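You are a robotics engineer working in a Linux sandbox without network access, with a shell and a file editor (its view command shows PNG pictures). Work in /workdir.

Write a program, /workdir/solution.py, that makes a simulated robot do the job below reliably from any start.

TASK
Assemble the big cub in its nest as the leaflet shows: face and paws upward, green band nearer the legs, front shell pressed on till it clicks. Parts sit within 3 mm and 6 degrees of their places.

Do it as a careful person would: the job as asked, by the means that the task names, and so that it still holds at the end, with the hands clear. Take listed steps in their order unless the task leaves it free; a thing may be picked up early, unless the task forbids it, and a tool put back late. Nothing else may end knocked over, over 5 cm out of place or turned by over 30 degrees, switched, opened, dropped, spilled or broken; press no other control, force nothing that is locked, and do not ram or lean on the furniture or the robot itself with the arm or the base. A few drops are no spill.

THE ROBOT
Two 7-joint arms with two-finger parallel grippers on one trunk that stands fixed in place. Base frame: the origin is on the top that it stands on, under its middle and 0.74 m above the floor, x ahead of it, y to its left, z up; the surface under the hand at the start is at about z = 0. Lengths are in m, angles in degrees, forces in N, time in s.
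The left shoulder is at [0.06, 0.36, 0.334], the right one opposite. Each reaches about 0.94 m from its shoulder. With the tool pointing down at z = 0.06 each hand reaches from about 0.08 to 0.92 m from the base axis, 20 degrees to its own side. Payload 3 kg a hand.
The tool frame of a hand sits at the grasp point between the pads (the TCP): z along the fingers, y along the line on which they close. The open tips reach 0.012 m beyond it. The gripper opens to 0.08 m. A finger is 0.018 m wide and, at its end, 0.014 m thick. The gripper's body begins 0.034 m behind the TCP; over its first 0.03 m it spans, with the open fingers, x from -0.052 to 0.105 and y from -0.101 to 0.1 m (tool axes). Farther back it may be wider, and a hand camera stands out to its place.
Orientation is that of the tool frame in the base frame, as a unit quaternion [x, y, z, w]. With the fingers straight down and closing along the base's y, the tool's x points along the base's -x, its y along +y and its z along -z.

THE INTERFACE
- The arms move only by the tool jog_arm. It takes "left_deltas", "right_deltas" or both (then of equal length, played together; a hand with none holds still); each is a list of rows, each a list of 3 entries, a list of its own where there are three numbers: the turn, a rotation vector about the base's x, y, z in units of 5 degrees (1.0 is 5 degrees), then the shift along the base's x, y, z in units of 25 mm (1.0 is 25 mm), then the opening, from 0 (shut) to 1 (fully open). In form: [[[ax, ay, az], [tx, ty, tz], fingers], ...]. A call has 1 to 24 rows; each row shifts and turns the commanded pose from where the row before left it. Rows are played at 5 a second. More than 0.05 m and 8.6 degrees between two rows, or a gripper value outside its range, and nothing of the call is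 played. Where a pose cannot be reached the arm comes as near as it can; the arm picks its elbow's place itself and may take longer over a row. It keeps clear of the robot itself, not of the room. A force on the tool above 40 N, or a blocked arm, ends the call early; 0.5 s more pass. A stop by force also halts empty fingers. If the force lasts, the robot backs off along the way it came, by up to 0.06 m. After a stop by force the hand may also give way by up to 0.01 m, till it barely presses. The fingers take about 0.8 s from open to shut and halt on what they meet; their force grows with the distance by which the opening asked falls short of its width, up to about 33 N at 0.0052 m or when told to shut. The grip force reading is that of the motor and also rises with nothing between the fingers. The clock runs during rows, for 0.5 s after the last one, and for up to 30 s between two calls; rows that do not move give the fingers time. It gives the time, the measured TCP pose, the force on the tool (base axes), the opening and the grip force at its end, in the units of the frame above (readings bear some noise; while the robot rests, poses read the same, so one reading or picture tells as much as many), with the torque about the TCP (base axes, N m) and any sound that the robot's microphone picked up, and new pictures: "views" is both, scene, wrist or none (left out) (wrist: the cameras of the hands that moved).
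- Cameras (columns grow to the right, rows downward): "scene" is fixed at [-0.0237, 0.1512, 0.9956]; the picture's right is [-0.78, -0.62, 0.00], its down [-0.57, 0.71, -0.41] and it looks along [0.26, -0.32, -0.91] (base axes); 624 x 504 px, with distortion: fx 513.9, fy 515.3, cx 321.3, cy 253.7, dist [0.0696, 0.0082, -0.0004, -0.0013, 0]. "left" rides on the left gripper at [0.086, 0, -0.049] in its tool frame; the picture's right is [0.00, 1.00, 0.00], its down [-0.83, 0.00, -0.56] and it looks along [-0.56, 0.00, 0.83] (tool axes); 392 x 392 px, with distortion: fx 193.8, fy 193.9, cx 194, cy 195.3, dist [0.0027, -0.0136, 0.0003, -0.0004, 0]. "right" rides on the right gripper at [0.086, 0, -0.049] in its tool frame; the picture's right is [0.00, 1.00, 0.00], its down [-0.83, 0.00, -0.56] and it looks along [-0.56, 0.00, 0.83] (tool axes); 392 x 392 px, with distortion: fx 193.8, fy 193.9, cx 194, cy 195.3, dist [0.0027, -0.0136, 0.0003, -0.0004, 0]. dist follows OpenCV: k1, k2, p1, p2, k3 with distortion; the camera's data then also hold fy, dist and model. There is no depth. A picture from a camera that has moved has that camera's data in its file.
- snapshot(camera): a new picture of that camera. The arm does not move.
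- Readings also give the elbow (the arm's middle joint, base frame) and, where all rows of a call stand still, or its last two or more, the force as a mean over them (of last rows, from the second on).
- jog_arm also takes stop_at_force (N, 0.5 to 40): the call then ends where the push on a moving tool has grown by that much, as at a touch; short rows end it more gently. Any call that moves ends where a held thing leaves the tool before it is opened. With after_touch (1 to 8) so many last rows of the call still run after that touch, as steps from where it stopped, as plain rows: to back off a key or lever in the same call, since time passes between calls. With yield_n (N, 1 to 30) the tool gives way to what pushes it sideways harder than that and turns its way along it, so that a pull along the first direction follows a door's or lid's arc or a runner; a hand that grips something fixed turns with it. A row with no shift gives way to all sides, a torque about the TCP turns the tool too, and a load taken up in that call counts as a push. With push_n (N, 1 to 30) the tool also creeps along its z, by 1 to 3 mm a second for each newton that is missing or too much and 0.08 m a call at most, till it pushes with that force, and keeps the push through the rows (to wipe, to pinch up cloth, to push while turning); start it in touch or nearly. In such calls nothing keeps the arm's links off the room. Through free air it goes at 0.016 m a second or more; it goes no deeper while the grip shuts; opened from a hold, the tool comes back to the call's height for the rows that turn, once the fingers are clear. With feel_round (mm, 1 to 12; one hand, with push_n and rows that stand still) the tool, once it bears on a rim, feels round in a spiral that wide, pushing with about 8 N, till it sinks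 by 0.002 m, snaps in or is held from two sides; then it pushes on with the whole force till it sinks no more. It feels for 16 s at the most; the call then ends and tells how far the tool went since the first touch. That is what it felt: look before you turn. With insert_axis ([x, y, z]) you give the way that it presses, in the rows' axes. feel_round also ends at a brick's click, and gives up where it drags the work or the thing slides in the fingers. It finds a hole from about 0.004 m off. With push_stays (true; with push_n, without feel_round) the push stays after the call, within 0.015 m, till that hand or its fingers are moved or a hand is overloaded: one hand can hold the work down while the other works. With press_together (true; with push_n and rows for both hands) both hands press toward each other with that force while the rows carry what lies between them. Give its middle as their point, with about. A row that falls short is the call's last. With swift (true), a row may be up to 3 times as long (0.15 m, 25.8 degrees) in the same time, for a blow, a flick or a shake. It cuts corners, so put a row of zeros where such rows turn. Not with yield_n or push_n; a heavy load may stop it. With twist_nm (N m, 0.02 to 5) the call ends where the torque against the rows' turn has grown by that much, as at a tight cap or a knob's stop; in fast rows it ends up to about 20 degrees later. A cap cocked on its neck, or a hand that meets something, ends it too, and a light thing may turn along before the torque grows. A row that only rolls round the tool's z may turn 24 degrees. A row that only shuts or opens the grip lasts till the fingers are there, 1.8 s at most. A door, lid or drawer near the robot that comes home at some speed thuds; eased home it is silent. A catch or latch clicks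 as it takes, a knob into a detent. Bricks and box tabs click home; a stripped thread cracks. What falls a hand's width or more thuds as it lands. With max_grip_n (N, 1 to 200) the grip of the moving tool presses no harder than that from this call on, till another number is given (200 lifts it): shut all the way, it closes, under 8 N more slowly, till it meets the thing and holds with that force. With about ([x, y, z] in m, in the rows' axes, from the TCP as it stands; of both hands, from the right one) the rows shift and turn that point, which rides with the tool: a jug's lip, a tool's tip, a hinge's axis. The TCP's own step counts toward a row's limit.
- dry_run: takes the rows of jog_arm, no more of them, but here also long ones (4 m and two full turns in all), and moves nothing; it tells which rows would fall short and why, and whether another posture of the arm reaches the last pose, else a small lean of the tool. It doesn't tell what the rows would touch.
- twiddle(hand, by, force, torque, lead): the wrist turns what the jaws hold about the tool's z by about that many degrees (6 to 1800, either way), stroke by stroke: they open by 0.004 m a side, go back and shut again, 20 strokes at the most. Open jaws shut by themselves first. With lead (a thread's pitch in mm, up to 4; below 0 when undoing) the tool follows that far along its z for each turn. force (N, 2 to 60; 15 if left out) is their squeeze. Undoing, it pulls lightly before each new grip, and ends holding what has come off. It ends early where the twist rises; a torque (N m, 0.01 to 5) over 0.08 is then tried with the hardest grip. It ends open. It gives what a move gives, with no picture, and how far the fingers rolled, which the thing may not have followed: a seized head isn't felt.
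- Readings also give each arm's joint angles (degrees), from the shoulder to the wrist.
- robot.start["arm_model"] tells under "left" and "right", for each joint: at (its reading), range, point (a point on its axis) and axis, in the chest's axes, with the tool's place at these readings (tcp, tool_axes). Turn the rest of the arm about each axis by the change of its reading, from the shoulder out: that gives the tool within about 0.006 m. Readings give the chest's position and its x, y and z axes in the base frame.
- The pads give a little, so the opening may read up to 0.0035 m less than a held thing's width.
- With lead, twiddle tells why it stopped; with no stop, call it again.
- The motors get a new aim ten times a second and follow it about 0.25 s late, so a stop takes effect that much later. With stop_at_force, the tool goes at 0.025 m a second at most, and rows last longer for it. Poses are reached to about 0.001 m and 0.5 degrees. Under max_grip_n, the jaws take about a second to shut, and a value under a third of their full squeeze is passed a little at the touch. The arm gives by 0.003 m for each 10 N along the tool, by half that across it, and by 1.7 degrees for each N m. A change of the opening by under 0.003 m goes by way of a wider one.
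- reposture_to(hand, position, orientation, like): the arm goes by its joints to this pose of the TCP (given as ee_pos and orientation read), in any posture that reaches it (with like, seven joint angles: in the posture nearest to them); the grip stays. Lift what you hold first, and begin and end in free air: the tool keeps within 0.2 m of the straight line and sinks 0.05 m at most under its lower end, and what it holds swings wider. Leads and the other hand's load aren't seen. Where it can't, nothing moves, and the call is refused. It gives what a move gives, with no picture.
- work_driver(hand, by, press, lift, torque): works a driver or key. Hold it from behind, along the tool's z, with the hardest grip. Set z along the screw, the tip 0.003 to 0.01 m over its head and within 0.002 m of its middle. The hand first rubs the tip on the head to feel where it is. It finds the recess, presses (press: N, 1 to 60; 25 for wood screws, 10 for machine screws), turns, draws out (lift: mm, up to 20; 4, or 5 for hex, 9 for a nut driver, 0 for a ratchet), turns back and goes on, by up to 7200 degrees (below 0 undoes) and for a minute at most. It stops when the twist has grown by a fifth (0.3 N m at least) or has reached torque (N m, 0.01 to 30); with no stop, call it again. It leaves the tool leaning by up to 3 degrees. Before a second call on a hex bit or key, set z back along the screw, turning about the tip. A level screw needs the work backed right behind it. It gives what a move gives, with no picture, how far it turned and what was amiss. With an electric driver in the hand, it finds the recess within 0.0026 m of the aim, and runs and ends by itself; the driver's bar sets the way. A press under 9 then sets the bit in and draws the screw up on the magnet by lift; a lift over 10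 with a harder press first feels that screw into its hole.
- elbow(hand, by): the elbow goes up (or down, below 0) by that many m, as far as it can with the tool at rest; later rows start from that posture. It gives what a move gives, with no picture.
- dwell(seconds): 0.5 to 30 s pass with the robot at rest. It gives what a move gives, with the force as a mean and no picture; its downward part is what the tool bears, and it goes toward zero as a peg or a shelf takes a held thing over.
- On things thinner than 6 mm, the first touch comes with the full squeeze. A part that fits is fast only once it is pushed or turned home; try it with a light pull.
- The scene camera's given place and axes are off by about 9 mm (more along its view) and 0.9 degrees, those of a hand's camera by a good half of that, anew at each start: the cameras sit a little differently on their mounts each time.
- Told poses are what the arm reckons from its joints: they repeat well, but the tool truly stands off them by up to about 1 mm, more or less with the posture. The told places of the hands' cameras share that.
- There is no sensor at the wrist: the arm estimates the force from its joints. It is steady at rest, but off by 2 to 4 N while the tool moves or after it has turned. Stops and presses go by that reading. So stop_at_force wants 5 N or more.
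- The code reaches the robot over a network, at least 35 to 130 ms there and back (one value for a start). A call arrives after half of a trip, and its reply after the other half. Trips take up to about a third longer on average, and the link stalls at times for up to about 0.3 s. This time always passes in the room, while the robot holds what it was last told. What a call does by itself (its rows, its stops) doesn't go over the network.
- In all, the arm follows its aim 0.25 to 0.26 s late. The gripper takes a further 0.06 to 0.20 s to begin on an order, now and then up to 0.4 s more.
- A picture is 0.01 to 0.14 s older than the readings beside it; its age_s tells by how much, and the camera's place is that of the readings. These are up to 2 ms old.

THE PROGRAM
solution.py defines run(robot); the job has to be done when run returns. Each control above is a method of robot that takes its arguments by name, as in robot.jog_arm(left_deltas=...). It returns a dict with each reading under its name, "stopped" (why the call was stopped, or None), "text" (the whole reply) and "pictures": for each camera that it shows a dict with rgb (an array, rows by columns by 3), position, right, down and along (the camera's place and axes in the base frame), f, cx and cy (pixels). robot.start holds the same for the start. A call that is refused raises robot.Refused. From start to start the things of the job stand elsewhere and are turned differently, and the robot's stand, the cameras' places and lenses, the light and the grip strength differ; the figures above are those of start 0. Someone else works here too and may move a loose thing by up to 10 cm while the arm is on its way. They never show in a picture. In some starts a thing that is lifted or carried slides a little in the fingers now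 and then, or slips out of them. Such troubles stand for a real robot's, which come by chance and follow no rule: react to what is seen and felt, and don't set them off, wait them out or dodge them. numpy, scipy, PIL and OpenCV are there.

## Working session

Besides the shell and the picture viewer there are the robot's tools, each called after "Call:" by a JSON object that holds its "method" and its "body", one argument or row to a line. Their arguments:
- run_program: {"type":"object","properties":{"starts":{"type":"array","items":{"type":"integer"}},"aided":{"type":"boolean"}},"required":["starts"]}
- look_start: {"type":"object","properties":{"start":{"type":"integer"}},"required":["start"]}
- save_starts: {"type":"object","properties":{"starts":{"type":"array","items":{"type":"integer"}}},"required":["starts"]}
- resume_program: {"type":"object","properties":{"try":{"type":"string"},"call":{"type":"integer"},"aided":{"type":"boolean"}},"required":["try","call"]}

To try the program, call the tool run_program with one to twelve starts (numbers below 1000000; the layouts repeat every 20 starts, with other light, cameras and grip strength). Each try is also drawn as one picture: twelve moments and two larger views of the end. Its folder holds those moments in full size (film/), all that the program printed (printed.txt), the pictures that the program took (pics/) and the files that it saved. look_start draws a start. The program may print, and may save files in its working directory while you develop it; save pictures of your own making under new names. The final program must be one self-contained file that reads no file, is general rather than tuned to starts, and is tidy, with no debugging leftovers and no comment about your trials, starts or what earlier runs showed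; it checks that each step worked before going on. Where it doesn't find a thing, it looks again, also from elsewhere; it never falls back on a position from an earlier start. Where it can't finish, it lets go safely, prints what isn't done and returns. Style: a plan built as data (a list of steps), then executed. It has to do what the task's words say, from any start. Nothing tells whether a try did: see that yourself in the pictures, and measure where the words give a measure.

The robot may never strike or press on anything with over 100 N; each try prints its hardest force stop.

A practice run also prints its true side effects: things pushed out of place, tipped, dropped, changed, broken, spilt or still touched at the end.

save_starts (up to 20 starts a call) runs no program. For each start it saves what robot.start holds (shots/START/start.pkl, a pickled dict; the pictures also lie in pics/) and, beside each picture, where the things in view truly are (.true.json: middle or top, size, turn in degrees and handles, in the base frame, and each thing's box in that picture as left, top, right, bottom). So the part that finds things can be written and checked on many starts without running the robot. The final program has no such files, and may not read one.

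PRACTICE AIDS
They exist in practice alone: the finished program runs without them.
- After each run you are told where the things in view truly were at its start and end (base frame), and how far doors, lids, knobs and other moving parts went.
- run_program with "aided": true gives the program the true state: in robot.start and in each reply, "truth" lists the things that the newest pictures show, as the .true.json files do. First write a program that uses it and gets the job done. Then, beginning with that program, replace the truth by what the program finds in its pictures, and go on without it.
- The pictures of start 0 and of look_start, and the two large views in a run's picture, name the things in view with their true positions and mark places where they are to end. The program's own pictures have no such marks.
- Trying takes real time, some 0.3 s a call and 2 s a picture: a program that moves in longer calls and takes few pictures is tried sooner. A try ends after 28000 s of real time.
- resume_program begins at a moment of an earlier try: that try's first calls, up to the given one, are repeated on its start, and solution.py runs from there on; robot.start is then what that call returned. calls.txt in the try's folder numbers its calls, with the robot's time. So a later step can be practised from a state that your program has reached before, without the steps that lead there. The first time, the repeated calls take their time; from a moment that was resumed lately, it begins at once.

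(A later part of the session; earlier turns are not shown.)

View /tmp/v.png

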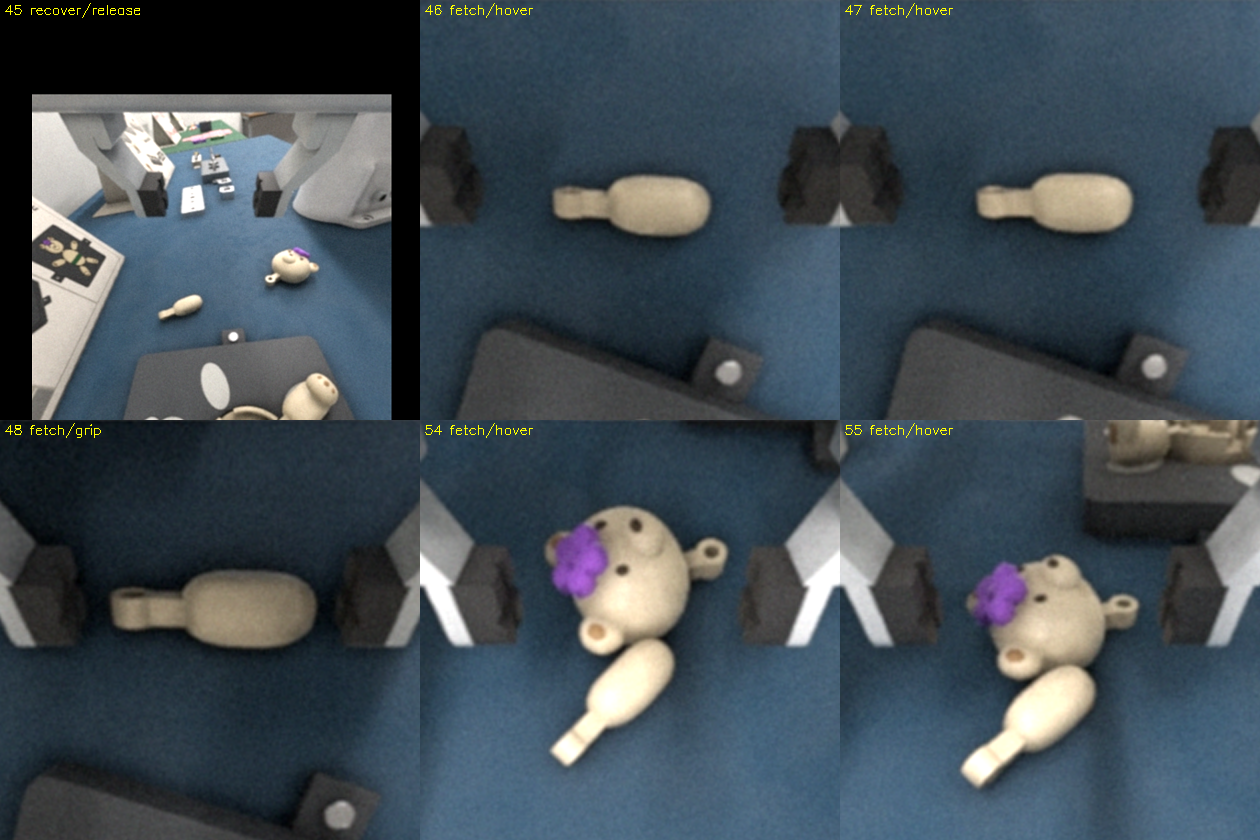

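```bash
cd /workdir; cat dev/mkd.sh; wc -l dev/*.py; cat dev/geo.py dev/kin.py dev/shapes.py
```

```text
#!/bin/bash
/workdir/dev/mk.sh geo.py kin.py shapes.py room.py hands.py see.py find.py job.py "$@"; cd /workdir; python3 -c "import solution"
    44 dev/base.py
    46 dev/bot1.py
    61 dev/dbg.py
    20 dev/e1.py
    46 dev/e10.py
    10 dev/e11.py
    15 dev/e12.py
    26 dev/e13.py
    14 dev/e14.py
    22 dev/e15.py
    19 dev/e2.py
    32 dev/e3.py
    29 dev/e4.py
    15 dev/e5.py
    31 dev/e6.py
    37 dev/e7.py
    19 dev/e8.py
    36 dev/e9.py
    21 dev/f3.py
   196 dev/find.py
    48 dev/fit2.py
    66 dev/fitshape.py
   281 dev/geo.py
   208 dev/hands.py
   584 dev/job.py
   375 dev/job_v1.py
   477 dev/job_v2.py
   124 dev/kin.py
    22 dev/m1.py
    56 dev/m2.py
    18 dev/m3.py
    21 dev/m4.py
    21 dev/mklay.py
    26 dev/off.py
    91 dev/room.py
    80 dev/see.py
    33 dev/see0.py
   132 dev/shapes.py
    66 dev/shapes0.py
    14 dev/sheet.py
    16 dev/slides.py
    18 dev/t1.py
    24 dev/t10.py
    13 dev/t11.py
    28 dev/t12.py
    12 dev/t13.py
    23 dev/t14.py
     9 dev/t2.py
    15 dev/t3.py
    12 dev/t4.py
    21 dev/t5.py
    28 dev/t6.py
     7 dev/t7.py
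    16 dev/t8.py
    14 dev/t9.py
    10 dev/top.py
    34 dev/view.py
    28 dev/vis.py
  3810 total
import collections
import contextlib
import copy
import itertools

import cv2
import numpy as np
from scipy import ndimage
from scipy.sparse.csgraph import dijkstra
from scipy.spatial import cKDTree
from scipy.spatial.transform import Rotation

MM = 0.001


# ---------------------------------------------------------------- poses (4 x 4 matrices)

def pose(rot=None, pos=(0, 0, 0)):
    m = np.eye(4)
    if rot is not None:
        m[:3, :3] = rot
    m[:3, 3] = pos
    return m


def turn(axis, degrees):
    return pose(Rotation.from_euler(axis, degrees, degrees=True).as_matrix())


def shift(x=0.0, y=0.0, z=0.0):
    return pose(pos=(x, y, z))


def flat(x, y, yaw, z=0.0):
    return shift(x, y, z) @ turn("z", yaw)


def twist(v):
    """The pose given by a shift (m) and a rotation vector (rad)."""
    return pose(Rotation.from_rotvec(v[3:6]).as_matrix(), v[:3])


def untwist(m):
    return np.r_[m[:3, 3], Rotation.from_matrix(m[:3, :3]).as_rotvec()]


def carried(m):
    """The matrix that carries a twist from the frame m into the frame that m is given in."""
    out = np.zeros((6, 6))
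    out[:3, :3] = out[3:, 3:] = m[:3, :3]
    out[:3, 3:] = np.cross(m[:3, 3], m[:3, :3].T).T
    return out


def inv(m):
    return pose(m[:3, :3].T, -m[:3, :3].T @ m[:3, 3])


def apply(m, points):
    """Points moved by a pose, or by each of many."""
    return np.asarray(points) @ m[:3, :3].T + m[:3, 3] if m.ndim == 2 else \
        points @ np.swapaxes(m[:, :3, :3], 1, 2) + m[:, None, :3, 3]


def yaw_of(m):
    return np.degrees(np.arctan2(m[1, 0], m[0, 0]))


def level(m, z=0.0):
    return flat(m[0, 3], m[1, 3], yaw_of(m), z)


def tilt_of(m):
    return np.degrees(np.arccos(np.clip(m[2, 2], -1, 1)))


def angle_of(m):
    return np.degrees(np.linalg.norm(untwist(m)[3:]))


def wrap(degrees):
    return (degrees + 180) % 360 - 180


# ---------------------------------------------------------------- shapes (given in mm)

TABLE, CREAM, RIM, BORE, TAN, BROWN, GREEN, PURPLE, PLATE, MARK, PAD, OTHER = range(12)
COLOURS = np.array([(54, 75, 92), (190, 178, 142), (225, 212, 172), (55, 52, 40), (160, 122, 80), (55, 40, 34),
                    (32, 98, 55), (120, 60, 165), (62, 64, 62), (185, 190, 180), (35, 35, 35), (0, 0, 0)], float)


def loft(rings, paint):
    """A surface through closed rings of points; paint is one colour, or one for each strip."""
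    rings = np.asarray(rings, float)
    n, m = rings.shape[:2]
    i, j = np.mgrid[:n - 1, :m]
    a, b = i * m + j, i * m + (j + 1) % m
    faces = np.concatenate([np.stack([a, b, b + m], -1), np.stack([a, b + m, a + m], -1)]).reshape(-1, 3)
    paint = np.asarray(paint)
    paint = np.broadcast_to(paint[:, None] if paint.ndim == 1 else paint, (n - 1, m))
    return rings.reshape(-1, 3), faces, np.tile(paint.ravel(), 2)


def oval(x, y, z, a, b=None, yaw=0.0, n=24):
    t = np.linspace(0, 2 * np.pi, n, endpoint=False)
    return apply(flat(x, y, yaw, z), np.c_[a * np.cos(t), (a if b is None else b) * np.sin(t), 0 * t])


def onto_blob(points, x, y, z, a, b, c, along=2.0, across=2.0):
    """Points moved towards or away from the middle of a superellipsoid till they lie on it."""
    d = points - (x, y, z)
    q = np.abs(d / (a, b, c)) + 1e-9
    size = (q[..., 0] ** along + (q[..., 1] ** across + q[..., 2] ** across) ** (along / across)) ** (1 / along)
    return d / size[..., None] + (x, y, z)


def blob(spec, paint=CREAM, n=14):
    u, t = np.meshgrid(np.linspace(0, np.pi, n + 1), np.linspace(0, 2 * np.pi, 2 * n, endpoint=False), indexing="ij")
    ball = np.stack([np.cos(u), np.sin(u) * np.cos(t), np.sin(u) * np.sin(t)], -1)
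    return loft(onto_blob(ball * spec[3:6] + spec[:3], *spec), paint)


def spot(spec, x, y, z, a, b, paint, lean=0.0):
    """A patch of colour on a blob, round the point (x, y, z)."""
    discs = [apply(shift(x, y, z) @ turn("y", lean), oval(0, 0, 0, a * k, b * k, n=16)) for k in (0, 0.5, 1)]
    skin = np.array(spec, float)
    skin[3:6] += 0.15
    return loft(onto_blob(np.array(discs), *skin), paint)


def box(x0, x1, y0, y1, z0, z1, paint):
    corners = np.array([(x0, y0), (x1, y0), (x1, y1), (x0, y1)], float)
    middle = np.tile(corners.mean(0), (4, 1))
    return loft([np.c_[c, [z] * 4] for c, z in ((middle, z0), (corners, z0), (corners, z1), (middle, z1))], paint)


def thinned(points, cell):
    """In each cell of a grid, the point that lies farthest out."""
    points = points[np.argsort(-np.linalg.norm(points - points.mean(0), axis=1))]
    return points[np.unique(np.floor(points / cell), axis=0, return_index=True)[1]]


class Shape:
    def __init__(self, pieces):
        first = np.cumsum([0] + [len(p[0]) for p in pieces])
        self.points = np.concatenate([p[0] for p in pieces]) * MM
        self.faces = np.concatenate([p[1] + k for p, k in zip(pieces, first)])
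        self.paint = np.concatenate([p[2] for p in pieces])
        self.middle = (self.points.min(0) + self.points.max(0)) / 2
        skin = np.concatenate([self.points, self.points[self.faces].mean(1)])
        self.cloud, self.sketch = thinned(skin, 3 * MM), thinned(skin, 9 * MM)


# ---------------------------------------------------------------- pictures

class Picture:
    """An undistorted picture, with its camera's told pose."""

    def __init__(self, data):
        self.focal = np.array([data["f"], data.get("fy", data["f"])])
        self.centre = np.array([data["cx"], data["cy"]])
        k = np.array([[self.focal[0], 0, self.centre[0]], [0, self.focal[1], self.centre[1]], [0, 0, 1]])
        self.size = np.array(data["rgb"].shape[1::-1])
        maps = cv2.initUndistortRectifyMap(k, np.array(data.get("dist", [0] * 5), float), None, k,
                                           tuple(self.size), cv2.CV_32FC1)
        self.rgb = cv2.remap(np.asarray(data["rgb"], np.float32), *maps, cv2.INTER_CUBIC,
                             borderMode=cv2.BORDER_REPLICATE)
        axes = np.stack([data["right"], data["down"], data["along"]], 1)
        self.told = pose(Rotation.from_matrix(axes).as_matrix(), data["position"])

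    def project(self, points):
        return points[..., :2] / np.maximum(points[..., 2:], 1e-3) * self.focal + self.centre

    def rays(self, pixels):
        flat_ = (np.asarray(pixels, float) - self.centre) / self.focal
        return np.concatenate([flat_, np.ones(flat_.shape[:-1] + (1,))], -1)

    def sample(self, pixels):
        p = pixels.astype(np.float32)
        return cv2.remap(self.rgb, p[..., 0], p[..., 1], cv2.INTER_CUBIC, borderMode=cv2.BORDER_REPLICATE)

    def window(self, points, margin):
        pixels = self.project(points)
        low = np.clip(np.floor(pixels.min(0) - margin), 0, self.size - 2)
        return low, np.clip(np.ceil(pixels.max(0) + margin), low + 1, self.size - 1)


class Drawing:
    """Shapes as a picture's camera sees them; items are (shape, its pose in the camera's frame)."""

    def __init__(self, picture, items, window, scale):
        self.picture, self.scale, self.origin = picture, scale, window[0]
        width, height = ((window[1] - window[0]) * scale).astype(int) + 1
        corners = np.concatenate([apply(m, s.points)[s.faces] for s, m in items])
        owner = np.concatenate([np.full(len(s.faces), i) for i, (s, _) in enumerate(items)] + [[-1]])
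        paint = np.concatenate([s.paint for s, _ in items] + [[TABLE]])
        normal = np.cross(corners[:, 1] - corners[:, 0], corners[:, 2] - corners[:, 0])
        offset = (normal * corners[:, 0]).sum(1)
        flat_ = (picture.project(corners) - self.origin) * scale
        top = np.clip(np.ceil(flat_[..., 1].min(1)), 0, height).astype(int)
        rows = np.clip(np.ceil(flat_[..., 1].max(1)), 0, height).astype(int) - top
        rows[(corners[..., 2].min(1) < 0.005) | (np.abs(offset) < 1e-16)] = 0
        rows[(flat_[..., 0].max(1) < 0) | (flat_[..., 0].min(1) > width)] = 0
        face, y = spread(top, rows)
        a, b = flat_[face], flat_[face][:, [1, 2, 0]]
        with np.errstate(all="ignore"):
            x = a[..., 0] + (y[:, None] - a[..., 1]) * (b[..., 0] - a[..., 0]) / (b[..., 1] - a[..., 1])
        crosses = (a[..., 1] <= y[:, None]) != (b[..., 1] <= y[:, None])
        left = np.clip(np.ceil(np.where(crosses, x, np.inf).min(1)), 0, width).astype(int)
        right = np.clip(np.ceil(np.where(crosses, x, -np.inf).max(1)), 0, width).astype(int)
        plane = normal[face] / offset[face, None]
        at_zero = (plane * picture.rays(np.c_[0 * y, y] / scale + self.origin)).sum(1)
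        span, x = spread(left, np.maximum(right - left, 0))
        nearness = at_zero[span] + x * (plane[:, 0] / (scale * picture.focal[0]))[span]
        key = np.zeros(width * height, np.int64)
        np.maximum.at(key, y[span] * width + x, (np.clip(nearness * 1e6, 1, 1e9).astype(np.int64) << 20) + face[span])
        key = key.reshape(height, width)
        self.face = np.where(key > 0, key & 0xFFFFF, -1)
        self.depth = 1e6 / np.maximum(key >> 20, 1)
        self.owner, self.paint = owner[self.face], paint[self.face]

    def pixels(self, x, y):
        return np.stack([x, y], -1) / self.scale + self.origin

    def outline(self, wanted, clear=2.0):
        """Points where a colour of a wanted item ends: place, normal in the picture, colours and item."""
        label = self.paint
        found = []
        for dy, dx in ((0, 1), (1, 0)):
            y, x = np.nonzero(label[dy:, dx:] != label[:label.shape[0] - dy, :label.shape[1] - dx])
            keep = (x if dy else y) % self.scale == 0
            y, x = y[keep], x[keep]
            swap = self.depth[y + dy, x + dx] < self.depth[y, x]
            found.append(np.c_[x + dx * swap, y + dy * swap, x + dx * ~swap, y + dy * ~swap])
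        x, y, ox, oy = np.concatenate(found).T
        reach = int(np.ceil(clear * self.scale)) + 2
        keep = np.isin(self.owner[y, x], wanted) & (np.minimum(x, y) > reach)
        keep &= (x < label.shape[1] - reach - 1) & (y < label.shape[0] - reach - 1)
        x, y, ox, oy = x[keep], y[keep], ox[keep], oy[keep]
        inner, outer = label[y, x], label[oy, ox]
        dy, dx = np.mgrid[-self.scale - 1:self.scale + 2, -self.scale - 1:self.scale + 2].reshape(2, -1)
        weight = np.exp(-(dx * dx + dy * dy) / self.scale ** 2)
        normal = sum((same * weight) @ np.c_[dx, dy] for same in (
            label[oy[:, None] + dy, ox[:, None] + dx] == outer[:, None],
            -1.0 * (label[y[:, None] + dy, x[:, None] + dx] == inner[:, None])))
        normal /= np.linalg.norm(normal, axis=1, keepdims=True) + 1e-9
        keep = (inner != OTHER) & (outer != OTHER) & (np.abs((normal * np.c_[ox - x, oy - y]).sum(1)) > 0.65)
        for side, own in ((-1, inner), (1, outer)):
            for far in (0.5, 1.0):
                step = np.rint(normal * side * far * clear * self.scale).astype(int)
                seen = label[y + step[:, 1], x + step[:, 0]]
                keep &= (seen == own) | (np.isin(seen, (CREAM, RIM)) & np.isin(own, (CREAM, RIM)) & (
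                    ~np.isin(inner + outer - own, (CREAM, RIM))))
        place = self.picture.rays(self.pixels((x + ox) / 2, (y + oy) / 2)) * self.depth[y, x, None]
        return dict(place=place[keep], normal=normal[keep], inner=inner[keep], outer=outer[keep],
                    owner=self.owner[y, x][keep], face=self.face[y, x][keep])


def spread(first, count):
    """For runs of whole numbers: each member's run, and the member."""
    run = np.repeat(np.arange(len(count)), count)
    return run, np.arange(len(run)) + (first - (np.cumsum(count) - count))[run]


def find_edges(picture, pixels, normal, inner, outer, reach):
    """How far along each normal the picture changes from the inner colour to the outer, and how strongly."""
    step = 0.25
    u = np.arange(-reach - 2, reach + 2 + step / 2, step)
    contrast = COLOURS[inner] - COLOURS[outer]
    contrast /= np.linalg.norm(contrast, axis=1, keepdims=True)
    along = normal[:, ::-1] * (1, -1)
    line = pixels[:, None] + u[:, None] * normal[:, None]
    colours = sum(picture.sample(line + k * along[:, None]) for k in (-0.7, 0, 0.7)) / 3
    slope = -ndimage.gaussian_filter1d((colours * contrast[:, None]).sum(2), 0.5 / step, 1, order=1) / step
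    peaks = np.zeros_like(slope)
    peaks[:, 1:-1] = np.where((slope[:, 1:-1] >= slope[:, :-2]) & (slope[:, 1:-1] > slope[:, 2:]), slope[:, 1:-1], 0)
    score = np.sqrt(np.maximum(peaks, 0)) * np.exp(-0.5 * (u / reach) ** 2) * (np.abs(u) <= reach)
    best, rows = np.clip(score.argmax(1), 1, len(u) - 2), np.arange(len(pixels))
    before, at, after = (slope[rows, best + k] for k in (-1, 0, 1))
    fraction = np.clip(0.5 * (before - after) / np.minimum(before - 2 * at + after, -1e-6), -0.5, 0.5)
    return u[best] + fraction * step, np.where(score.max(1) > 0, at, 0)
from geo import *


# ---------------------------------------------------------------- the arms and the room

DOWN = turn("y", 180)  # fingers straight down, the hand's camera towards the robot
MOUNT = pose(Rotation.from_matrix([[0, -0.82706, -0.56213], [1, 0, 0], [0, -0.56213, 0.82706]]).as_matrix(),
             (0.086, 0, -0.0488))  # a hand's camera in its tool frame, as told
FULL_OPENING = 0.08
TIP = 0.012  # how far the fingertips reach beyond the TCP
FOOT_ROOM = 0.045  # the robot lets no wrist or hand come nearer to the foot of an arm

# Balls (x, y, z, radius) that cover the hand, in the tool frame, and one finger, from its pad's face.
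HAND_BALLS = np.array([(0, y, z, 0.024) for y in np.linspace(-0.079, 0.079, 7) for z in (-0.057, -0.08)]
                      + [(0.092, 0, -0.069, 0.023), (0.055, 0, -0.087, 0.016), (-0.034, 0, -0.066, 0.025),
                         (0, 0, -0.13, 0.048), (0, 0.065, -0.135, 0.033)])
FINGER_BALLS = np.array([(x, y, z, 0.0045) for x in (-0.0048, 0.0048) for y in (0.004, 0.010) for z in (0.0078, 0)]
                        + [(0, 0.012, -0.011, 0.011), (0, 0.017, -0.026, 0.012)])


def box_gap(points, low, high):
    """Signed distance of points from an upright box."""
    d = np.maximum(np.asarray(low) - points, points - high)
    return np.linalg.norm(np.maximum(d, 0), axis=-1) + np.minimum(d.max(-1), 0)


def post_gap(points, radius, top):
    """Signed distance of points from a cylinder that stands on the origin."""
    side, above = np.hypot(points[..., 0], points[..., 1]) - radius, points[..., 2] - top
    return np.hypot(np.maximum(side, 0), np.maximum(above, 0)) + np.minimum(np.maximum(side, above), 0)


def mast_gap(points):
    return np.minimum.reduce([post_gap(points, 0.05, 0.07), post_gap(points, 0.02, 2.0),
                              box_gap(points, (-0.09, -0.028, 0.07), (0.06, 0.028, 0.11))])


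def ball_gaps(a, ra, b, rb):
    """The least gap between two sets of balls, for each leading index."""
    d = (a * a).sum(-1)[..., :, None] + (b * b).sum(-1)[..., None, :] - 2 * a @ np.swapaxes(b, -1, -2)
    return (np.sqrt(np.maximum(d, 0)) - ra[:, None] - rb).min((-1, -2))


class Linkage:
    """One arm's kinematics. Postures are arrays of seven joint angles in degrees, many at a time."""

    def __init__(self, start, side):
        model = start["arm_model"][side]
        chest = pose(np.array(start["chest axes"]).T, start["chest position"])
        self.at, self.limits = np.array(model["at"]), np.array(model["range"]) + (3, -3)
        self.pivots, self.axes = apply(chest, model["point"]), np.array(model["axis"]) @ chest[:3, :3].T
        self.axes /= np.linalg.norm(self.axes, axis=1, keepdims=True)
        self.tool_at = pose(Rotation.from_quat(start[side + "_orientation"]).as_matrix(), start[side + "_ee_pos"])
        self.cross = np.cross(np.eye(3), self.axes[:, None])
        shoulder, upper, elbow, wrist, flange = self.pivots[[0, 2, 3, 4, 6]]
        across, up = self.axes[[1, 3, 5]], np.array([0, 0, 1.0])
        fore = self.axes[4] * np.sign(self.axes[4] @ (wrist - elbow))
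        foot = shoulder * (1, 1, 0)
        balls = [(0, foot + d, r) for d, r in (((0, 0, 0.04), 0.076), ((-0.05, 0, 0.02), 0.088),
                                                ((-0.09, 0, 0.02), 0.07), ((0, 0, 0.12), 0.064))]
        balls += [(1, shoulder - up * d, 0.06) for d in (0.14, 0.07)]
        balls += [(1, shoulder + across[0] * d, 0.06) for d in (-0.07, 0, 0.07)]
        balls += [(2, shoulder + (upper - shoulder) * k, 0.06) for k in (0.25, 0.45, 0.65)]
        balls += [(3, (shoulder + 5 * upper + 6 * elbow) / 12, 0.06)]
        balls += [(3, elbow + across[1] * d, 0.058) for d in (-0.055, 0, 0.055)]
        balls += [(5, wrist - fore * d + across[2] * e, r) for d, e, r in (
            (0.31, 0, 0.06), (0.24, 0, 0.058), (0.18, 0.045, 0.048), (0.12, 0.08, 0.036), (0.06, 0.09, 0.038),
            (0, 0.078, 0.052), (0, 0.01, 0.054))]
        balls += [(6, flange - self.tool_at[:3, 2] * d, 0.048) for d in (0.09, 0.14)]
        balls += [(7, apply(self.tool_at, b[:3]), b[3]) for b in HAND_BALLS]
        self.link, self.balls, self.radii = (np.array(v) for v in zip(*balls))
        self.foot = np.c_[self.balls, self.radii][self.link == 0]

    def frames(self, postures):
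        """How each link has moved from its place at the start."""
        a = np.radians(np.atleast_2d(postures) - self.at)[..., None, None]
        steps = np.tile(np.eye(4), (len(a), 7, 1, 1))
        steps[..., :3, :3] += np.sin(a) * self.cross + (1 - np.cos(a)) * (self.cross @ self.cross)
        steps[..., :3, 3] = self.pivots - (steps[..., :3, :3] @ self.pivots[..., None])[..., 0]
        out = np.tile(np.eye(4), (len(a), 8, 1, 1))
        for i in range(7):
            out[:, i + 1] = out[:, i] @ steps[:, i]
        return out

    def tool(self, postures):
        return self.frames(postures)[:, 7] @ self.tool_at

    def body(self, postures):
        """The tool's poses and the centres of the balls that cover the arm."""
        frames = self.frames(postures)
        own = frames[:, self.link]
        return frames[:, 7] @ self.tool_at, (own[..., :3, :3] @ self.balls[..., None])[..., 0] + own[..., :3, 3]

    def solve(self, targets, seeds, rounds=30):
        """From each seed a posture that reaches its target, and whether it does."""
        q = np.clip(np.atleast_2d(seeds), *self.limits.T).astype(float)
        for _ in range(rounds + 1):
            frames = self.frames(q)
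            tool = frames[:, 7] @ self.tool_at
            spin = Rotation.from_matrix(targets[..., :3, :3] @ np.swapaxes(tool[:, :3, :3], 1, 2)).as_rotvec()
            error = np.c_[targets[..., :3, 3] - tool[:, :3, 3], 0.3 * spin]
            reached = np.linalg.norm(error, axis=1) < 5e-4
            if reached.all():
                break
            axes = (frames[:, :7, :3, :3] @ self.axes[..., None])[..., 0]
            pivots = (frames[:, :7, :3, :3] @ self.pivots[..., None])[..., 0] + frames[:, :7, :3, 3]
            jac = np.concatenate([np.cross(axes, tool[:, None, :3, 3] - pivots), 0.3 * axes], 2)
            for _ in range(2):
                step = (jac @ np.linalg.solve(np.swapaxes(jac, 1, 2) @ jac + 2e-4 * np.eye(6), error[..., None]))[..., 0]
                jac[((q <= self.limits[:, 0]) & (step < 0)) | ((q >= self.limits[:, 1]) & (step > 0))] = 0
            step *= np.minimum(1, 0.5 / (np.abs(step).max(1, keepdims=True) + 1e-9))
            q = np.clip(q + np.degrees(step) * ~reached[:, None], *self.limits.T)
        return q, reached

    def own_gap(self, balls, other, other_posture):
        """How clear postures are of the arm's own root, of the mast and of the other arm."""
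        root, moving = self.link <= 2, self.link >= 2
        far = (self.link >= 6) | ((self.link == 5) & (np.linalg.norm(self.balls - self.pivots[4], axis=1) < 0.13))
        feet = np.concatenate([self.foot, other.foot])
        return np.minimum.reduce([
            ball_gaps(balls[:, far], self.radii[far], balls[:, root], self.radii[root]),
            ball_gaps(balls[:, far], self.radii[far], feet[:, :3], feet[:, 3] + FOOT_ROOM) + 0.02,
            ball_gaps(balls[:, moving], self.radii[moving], other.body(other_posture)[1][0], other.radii),
            (mast_gap(balls[:, moving]) - self.radii[moving]).min(1)])
from geo import *


# ---------------------------------------------------------------- the cub's parts and its nest
# A part's frame lies on what it rests on. That of a limb or the head is under its eyelet, x towards its body;
# those of the shells and the nest are in their middle, x towards the head.

NEST_TOP = 18.0
POCKET_FLOOR = 10.0
NEST_BOX = (-0.072, -0.075, -1), (0.092, 0.075, NEST_TOP * MM)
LEAFLET_LEAN = 32.0
SHELL_FLOOR, SHELL_RIM, POST_TOP = 13.5, 21.1, 27.0
POSTS = {"left leg": (-15.6, 9.5, 150), "right leg": (-15.6, -9.5, -150), "left arm": (9, 13.5, 70),
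         "right arm": (9, -13.5, -70), "head": (19, 0, 0)}  # x, y and the way the part points


def eyelet(height):
    low, high = height - 3.5, height + 3.5
    rings = [oval(0, 0, z, r) for r, z in ((2.9, low), (5.45, low), (5.45, high), (2.9, high), (2.9, low))]
    return [loft(rings, [CREAM, CREAM, CREAM, BORE]), box(4, 18, -3.35, 3.35, low, high, CREAM)]


def arm_shape():
    body = np.array([30.2, 0, 8.6, 17.8, 8.4, 8.8, 2.6, 2.85])
    return Shape(eyelet(9.1) + [blob(body), spot(body, 39.7, 0, 16, 3.75, 3.35, TAN)])


def leg_shape():
    body = np.array([29.75, 0, 8.9, 17.3, 9.85, 9.1, 2.7, 2.95])
    foot = np.array([40.6, 0, 16.7, 7.6, 8.9, 10.1, 2.35, 2.5])
    toes = [spot(foot, 42.2, y, z, a, b, TAN) for y, z, a, b in ((0, 26, 1.65, 1.45), (4.1, 25, 1.4, 1.2),
                                                                 (-4.1, 25, 1.4, 1.2))]
    return Shape(eyelet(8.9) + [blob(body), blob(foot), spot(foot, 48, 0, 15, 6, 6, TAN, 90)] + toes)


def head_shape():
    pieces = eyelet(9.2) + [blob(np.array([33.15, 0, 14.4, 20.15, 23.6, 16.6, 2.18, 2.21]), n=18),
                            blob(np.array([28, 0, 28, 6.5, 8.5, 5]), n=8),
                            blob(np.array([29.8, 0, 34.5, 1.9, 2.75, 1.5]), BROWN, 6)]
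    for side in (-1, 1):
        ear = np.array([49.45, 17.8 * side, 15.3, 7.4, 7.45, 4.5])
        pieces += [blob(ear, n=10), spot(ear, 53.1, 20.3 * side, 20.3, 4.35, 4.45, TAN),
                   blob(np.array([38.1, 9.15 * side, 29.6, 2.1, 2.1, 1.2]), BROWN, 6)]
    points, faces, paint = blob(np.array([6.6, 0, 0, 4.4, 4.95, 3.7]), PURPLE, 6)
    pieces += [(apply(shift(49, 0, 27.8) @ turn("y", 37.5) @ turn("z", 72 * k), points), faces, paint)
               for k in range(5)]
    return Shape(pieces + [blob(np.array([49, 0, 27.8, 3, 3, 2]), PURPLE, 4)])


def front_shape():
    a, b = 28.85, 24.85
    band = np.arccos(np.array([14.03, 1.9]) / a)
    cuts = -a * np.cos(np.r_[np.linspace(0, band[0], 10), np.linspace(*band, 4)[1:-1], np.linspace(band[1], np.pi, 18)])
    rings = []
    for x in cuts:
        y = b * np.sqrt(max(1 - (x / a) ** 2, 0)) * np.cos(np.linspace(0, np.pi, 25))
        z = 4.5 + 12.75 * np.maximum(1 - np.hypot(x / a, y / b) ** 2.45, 0) ** (1 / 2.6)
        rings.append(np.c_[np.full(27, x), np.r_[y, y[-1], y[0]], np.r_[z, 0, 0]])
    paint = np.full((len(cuts) - 1, 27), CREAM)
    paint[9:12, :25] = paint[9:12, 26] = GREEN
    return Shape([loft(rings, paint)])


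def back_shape():
    a, b = 28.62, 24.7
    pieces = [loft([oval(0, 0, z, a * k, b * k, n=48) for k, z in (
        (0, 0), (0.81, 0), (0.895, 2), (0.967, 4.5), (1.008, 8), (1, SHELL_FLOOR), (0, SHELL_FLOOR))], CREAM)]
    for first, last in ((12, 54), (76, 134), (158, 202), (226, 284), (306, 348)):
        t = np.radians(np.linspace(first, last, 10))
        rings = np.stack([np.c_[(a - inset) * np.cos(t), (b - inset) * np.sin(t), z + 0 * t] for inset, z in (
            (0, SHELL_FLOOR), (0, SHELL_RIM), (2.05, SHELL_RIM), (2.05, SHELL_FLOOR))], 1)
        ends = [np.tile(rings[k].mean(0), (1, 4, 1)) for k in (0, -1)]
        paint = np.full((11, 4), CREAM)
        paint[1:-1, 1] = RIM
        pieces.append(loft(np.concatenate([ends[0], rings, ends[1]]), paint))
    return Shape(pieces + [loft([oval(x, y, z, r, n=12) for r, z in (
        (2.6, SHELL_FLOOR), (2.6, POST_TOP - 2), (1.5, POST_TOP), (0, POST_TOP))], CREAM) for x, y, _ in POSTS.values()])


MARKS = [(53, 0, 20.8, 24.75, 0)] + [(x, y * side, a, b, yaw * side) for x, y, a, b, yaw in (
    (19.72, 43.23, 17.27, 9.87, 70), (-43.43, 25.29, 17.27, 11.35, 150), (68.38, 17.85, 7.86, 7.86, 0)) for side in (1, -1)]


def nest_shape():
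    corners = [oval(x, y, 0, 8, n=48)[12 * k:12 * k + 12] for k, (x, y) in enumerate(
        ((84, 67), (-64, 67), (-64, -67), (84, -67)))]
    foot = np.concatenate(corners)
    pocket = [oval(0, 0, z, a, b, n=48) for z, a, b in ((NEST_TOP, 31, 27), (NEST_TOP - 2, 29.6, 25.6), (POCKET_FLOOR, 28, 24), (POCKET_FLOOR, 0, 0))]
    return Shape([loft([foot, foot + (0, 0, NEST_TOP)] + pocket, PLATE)]
                 + [box(-13, 13, 75 * side, 98 * side, 0, 7, OTHER) for side in (1, -1)]
                 + [loft([oval(x, y, NEST_TOP + 0.1, a * k, b * k, yaw, n=48) for k in (0, 1)], MARK)
                    for x, y, a, b, yaw in MARKS])


def finger_shape(opening):
    """Generous outlines of the fingers and the palm in the tool frame, for what they may hide."""
    gap = opening / MM / 2
    return Shape([box(-11, 11, side * (gap - 1), side * (gap + 17), -13, 14, OTHER) for side in (1, -1)]
                 + [box(-13, 13, side * (gap + 2), side * (gap + 32), -45, -5, OTHER) for side in (1, -1)]
                 + [box(-35, 35, -60, 60, -60, -34, OTHER)])


NEST = nest_shape()
LEAFLET = Shape([box(0, 5, -220, 220, -10, 330, OTHER)])


class Kind:
    """A kind of part, with lengths given in mm.

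    bulk is its middle, girth the range of its half width in a picture, roll how many degrees it may roll as the
    pads shut on it, and rise how far over its middle the TCP stays. holds are the ways to grip it for its seat:
    where along it, how far turned from straight across, and a cost. grips are all the places along it where it can
    be gripped, and falls the roll and pitch with which it may come to lie if it is not upright."""

    def __init__(self, name, shape, bulk, girth, roll, rise, holds, grips, falls):
        self.name, self.shape, self.roll, self.rise, self.holds = name, shape, roll, rise * MM, holds
        self.bulk, self.girth = np.array(bulk) * MM, np.array(girth) * MM
        skews = (0, 20, -20, 40, -40) + ((65, -65) if girth[0] else ())
        self.any_holds = [(grips[0], 90, 30)] + [(x, skew, 3 * abs(x - grips[0]) + 2.5 * abs(skew))
                                                 for x in grips for skew in skews]
        turns = [turn("y", pitch) @ turn("x", roll) for roll, pitch in falls]
        self.rests = [np.eye(4)] + [shift(z=-apply(m, shape.points)[:, 2].min()) @ m for m in turns]


BACK = Kind("back shell", back_shape(), (0, 0, 12), (14, 40), 0.5, 11.5, [(-2, 0, 0), (0, 90, 60)], [0], [(180, 0)])
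FRONT = Kind("front shell", front_shape(), (0, 0, 8), (14, 40), 1, 5.5, [(-3, 0, 0), (0, 90, 60)], [0], [(180, 0)])
HEAD = Kind("head", head_shape(), (33, 0, 14.5), (13, 40), 2, 4.5, [(33, 0, 0)], [33], [(150, -15), (-150, -15)])
LEG = Kind("leg", leg_shape(), (31, 0, 9.5), (0, 17), 3, 5, [(30, 0, 0), (36, 0, 40)], [30, 20, 43, 2],
           [(98, 0), (-98, 0)])
ARM = Kind("arm", arm_shape(), (30, 0, 8.7), (0, 17), 6, 5.8, [(30, 0, 0), (35, 0, 40)], [30, 20, 43, 2],
           [(90, 0), (-90, 0), (180, 0)])
KINDS = {kind.name: kind for kind in (BACK, FRONT, HEAD, LEG, ARM)}
```

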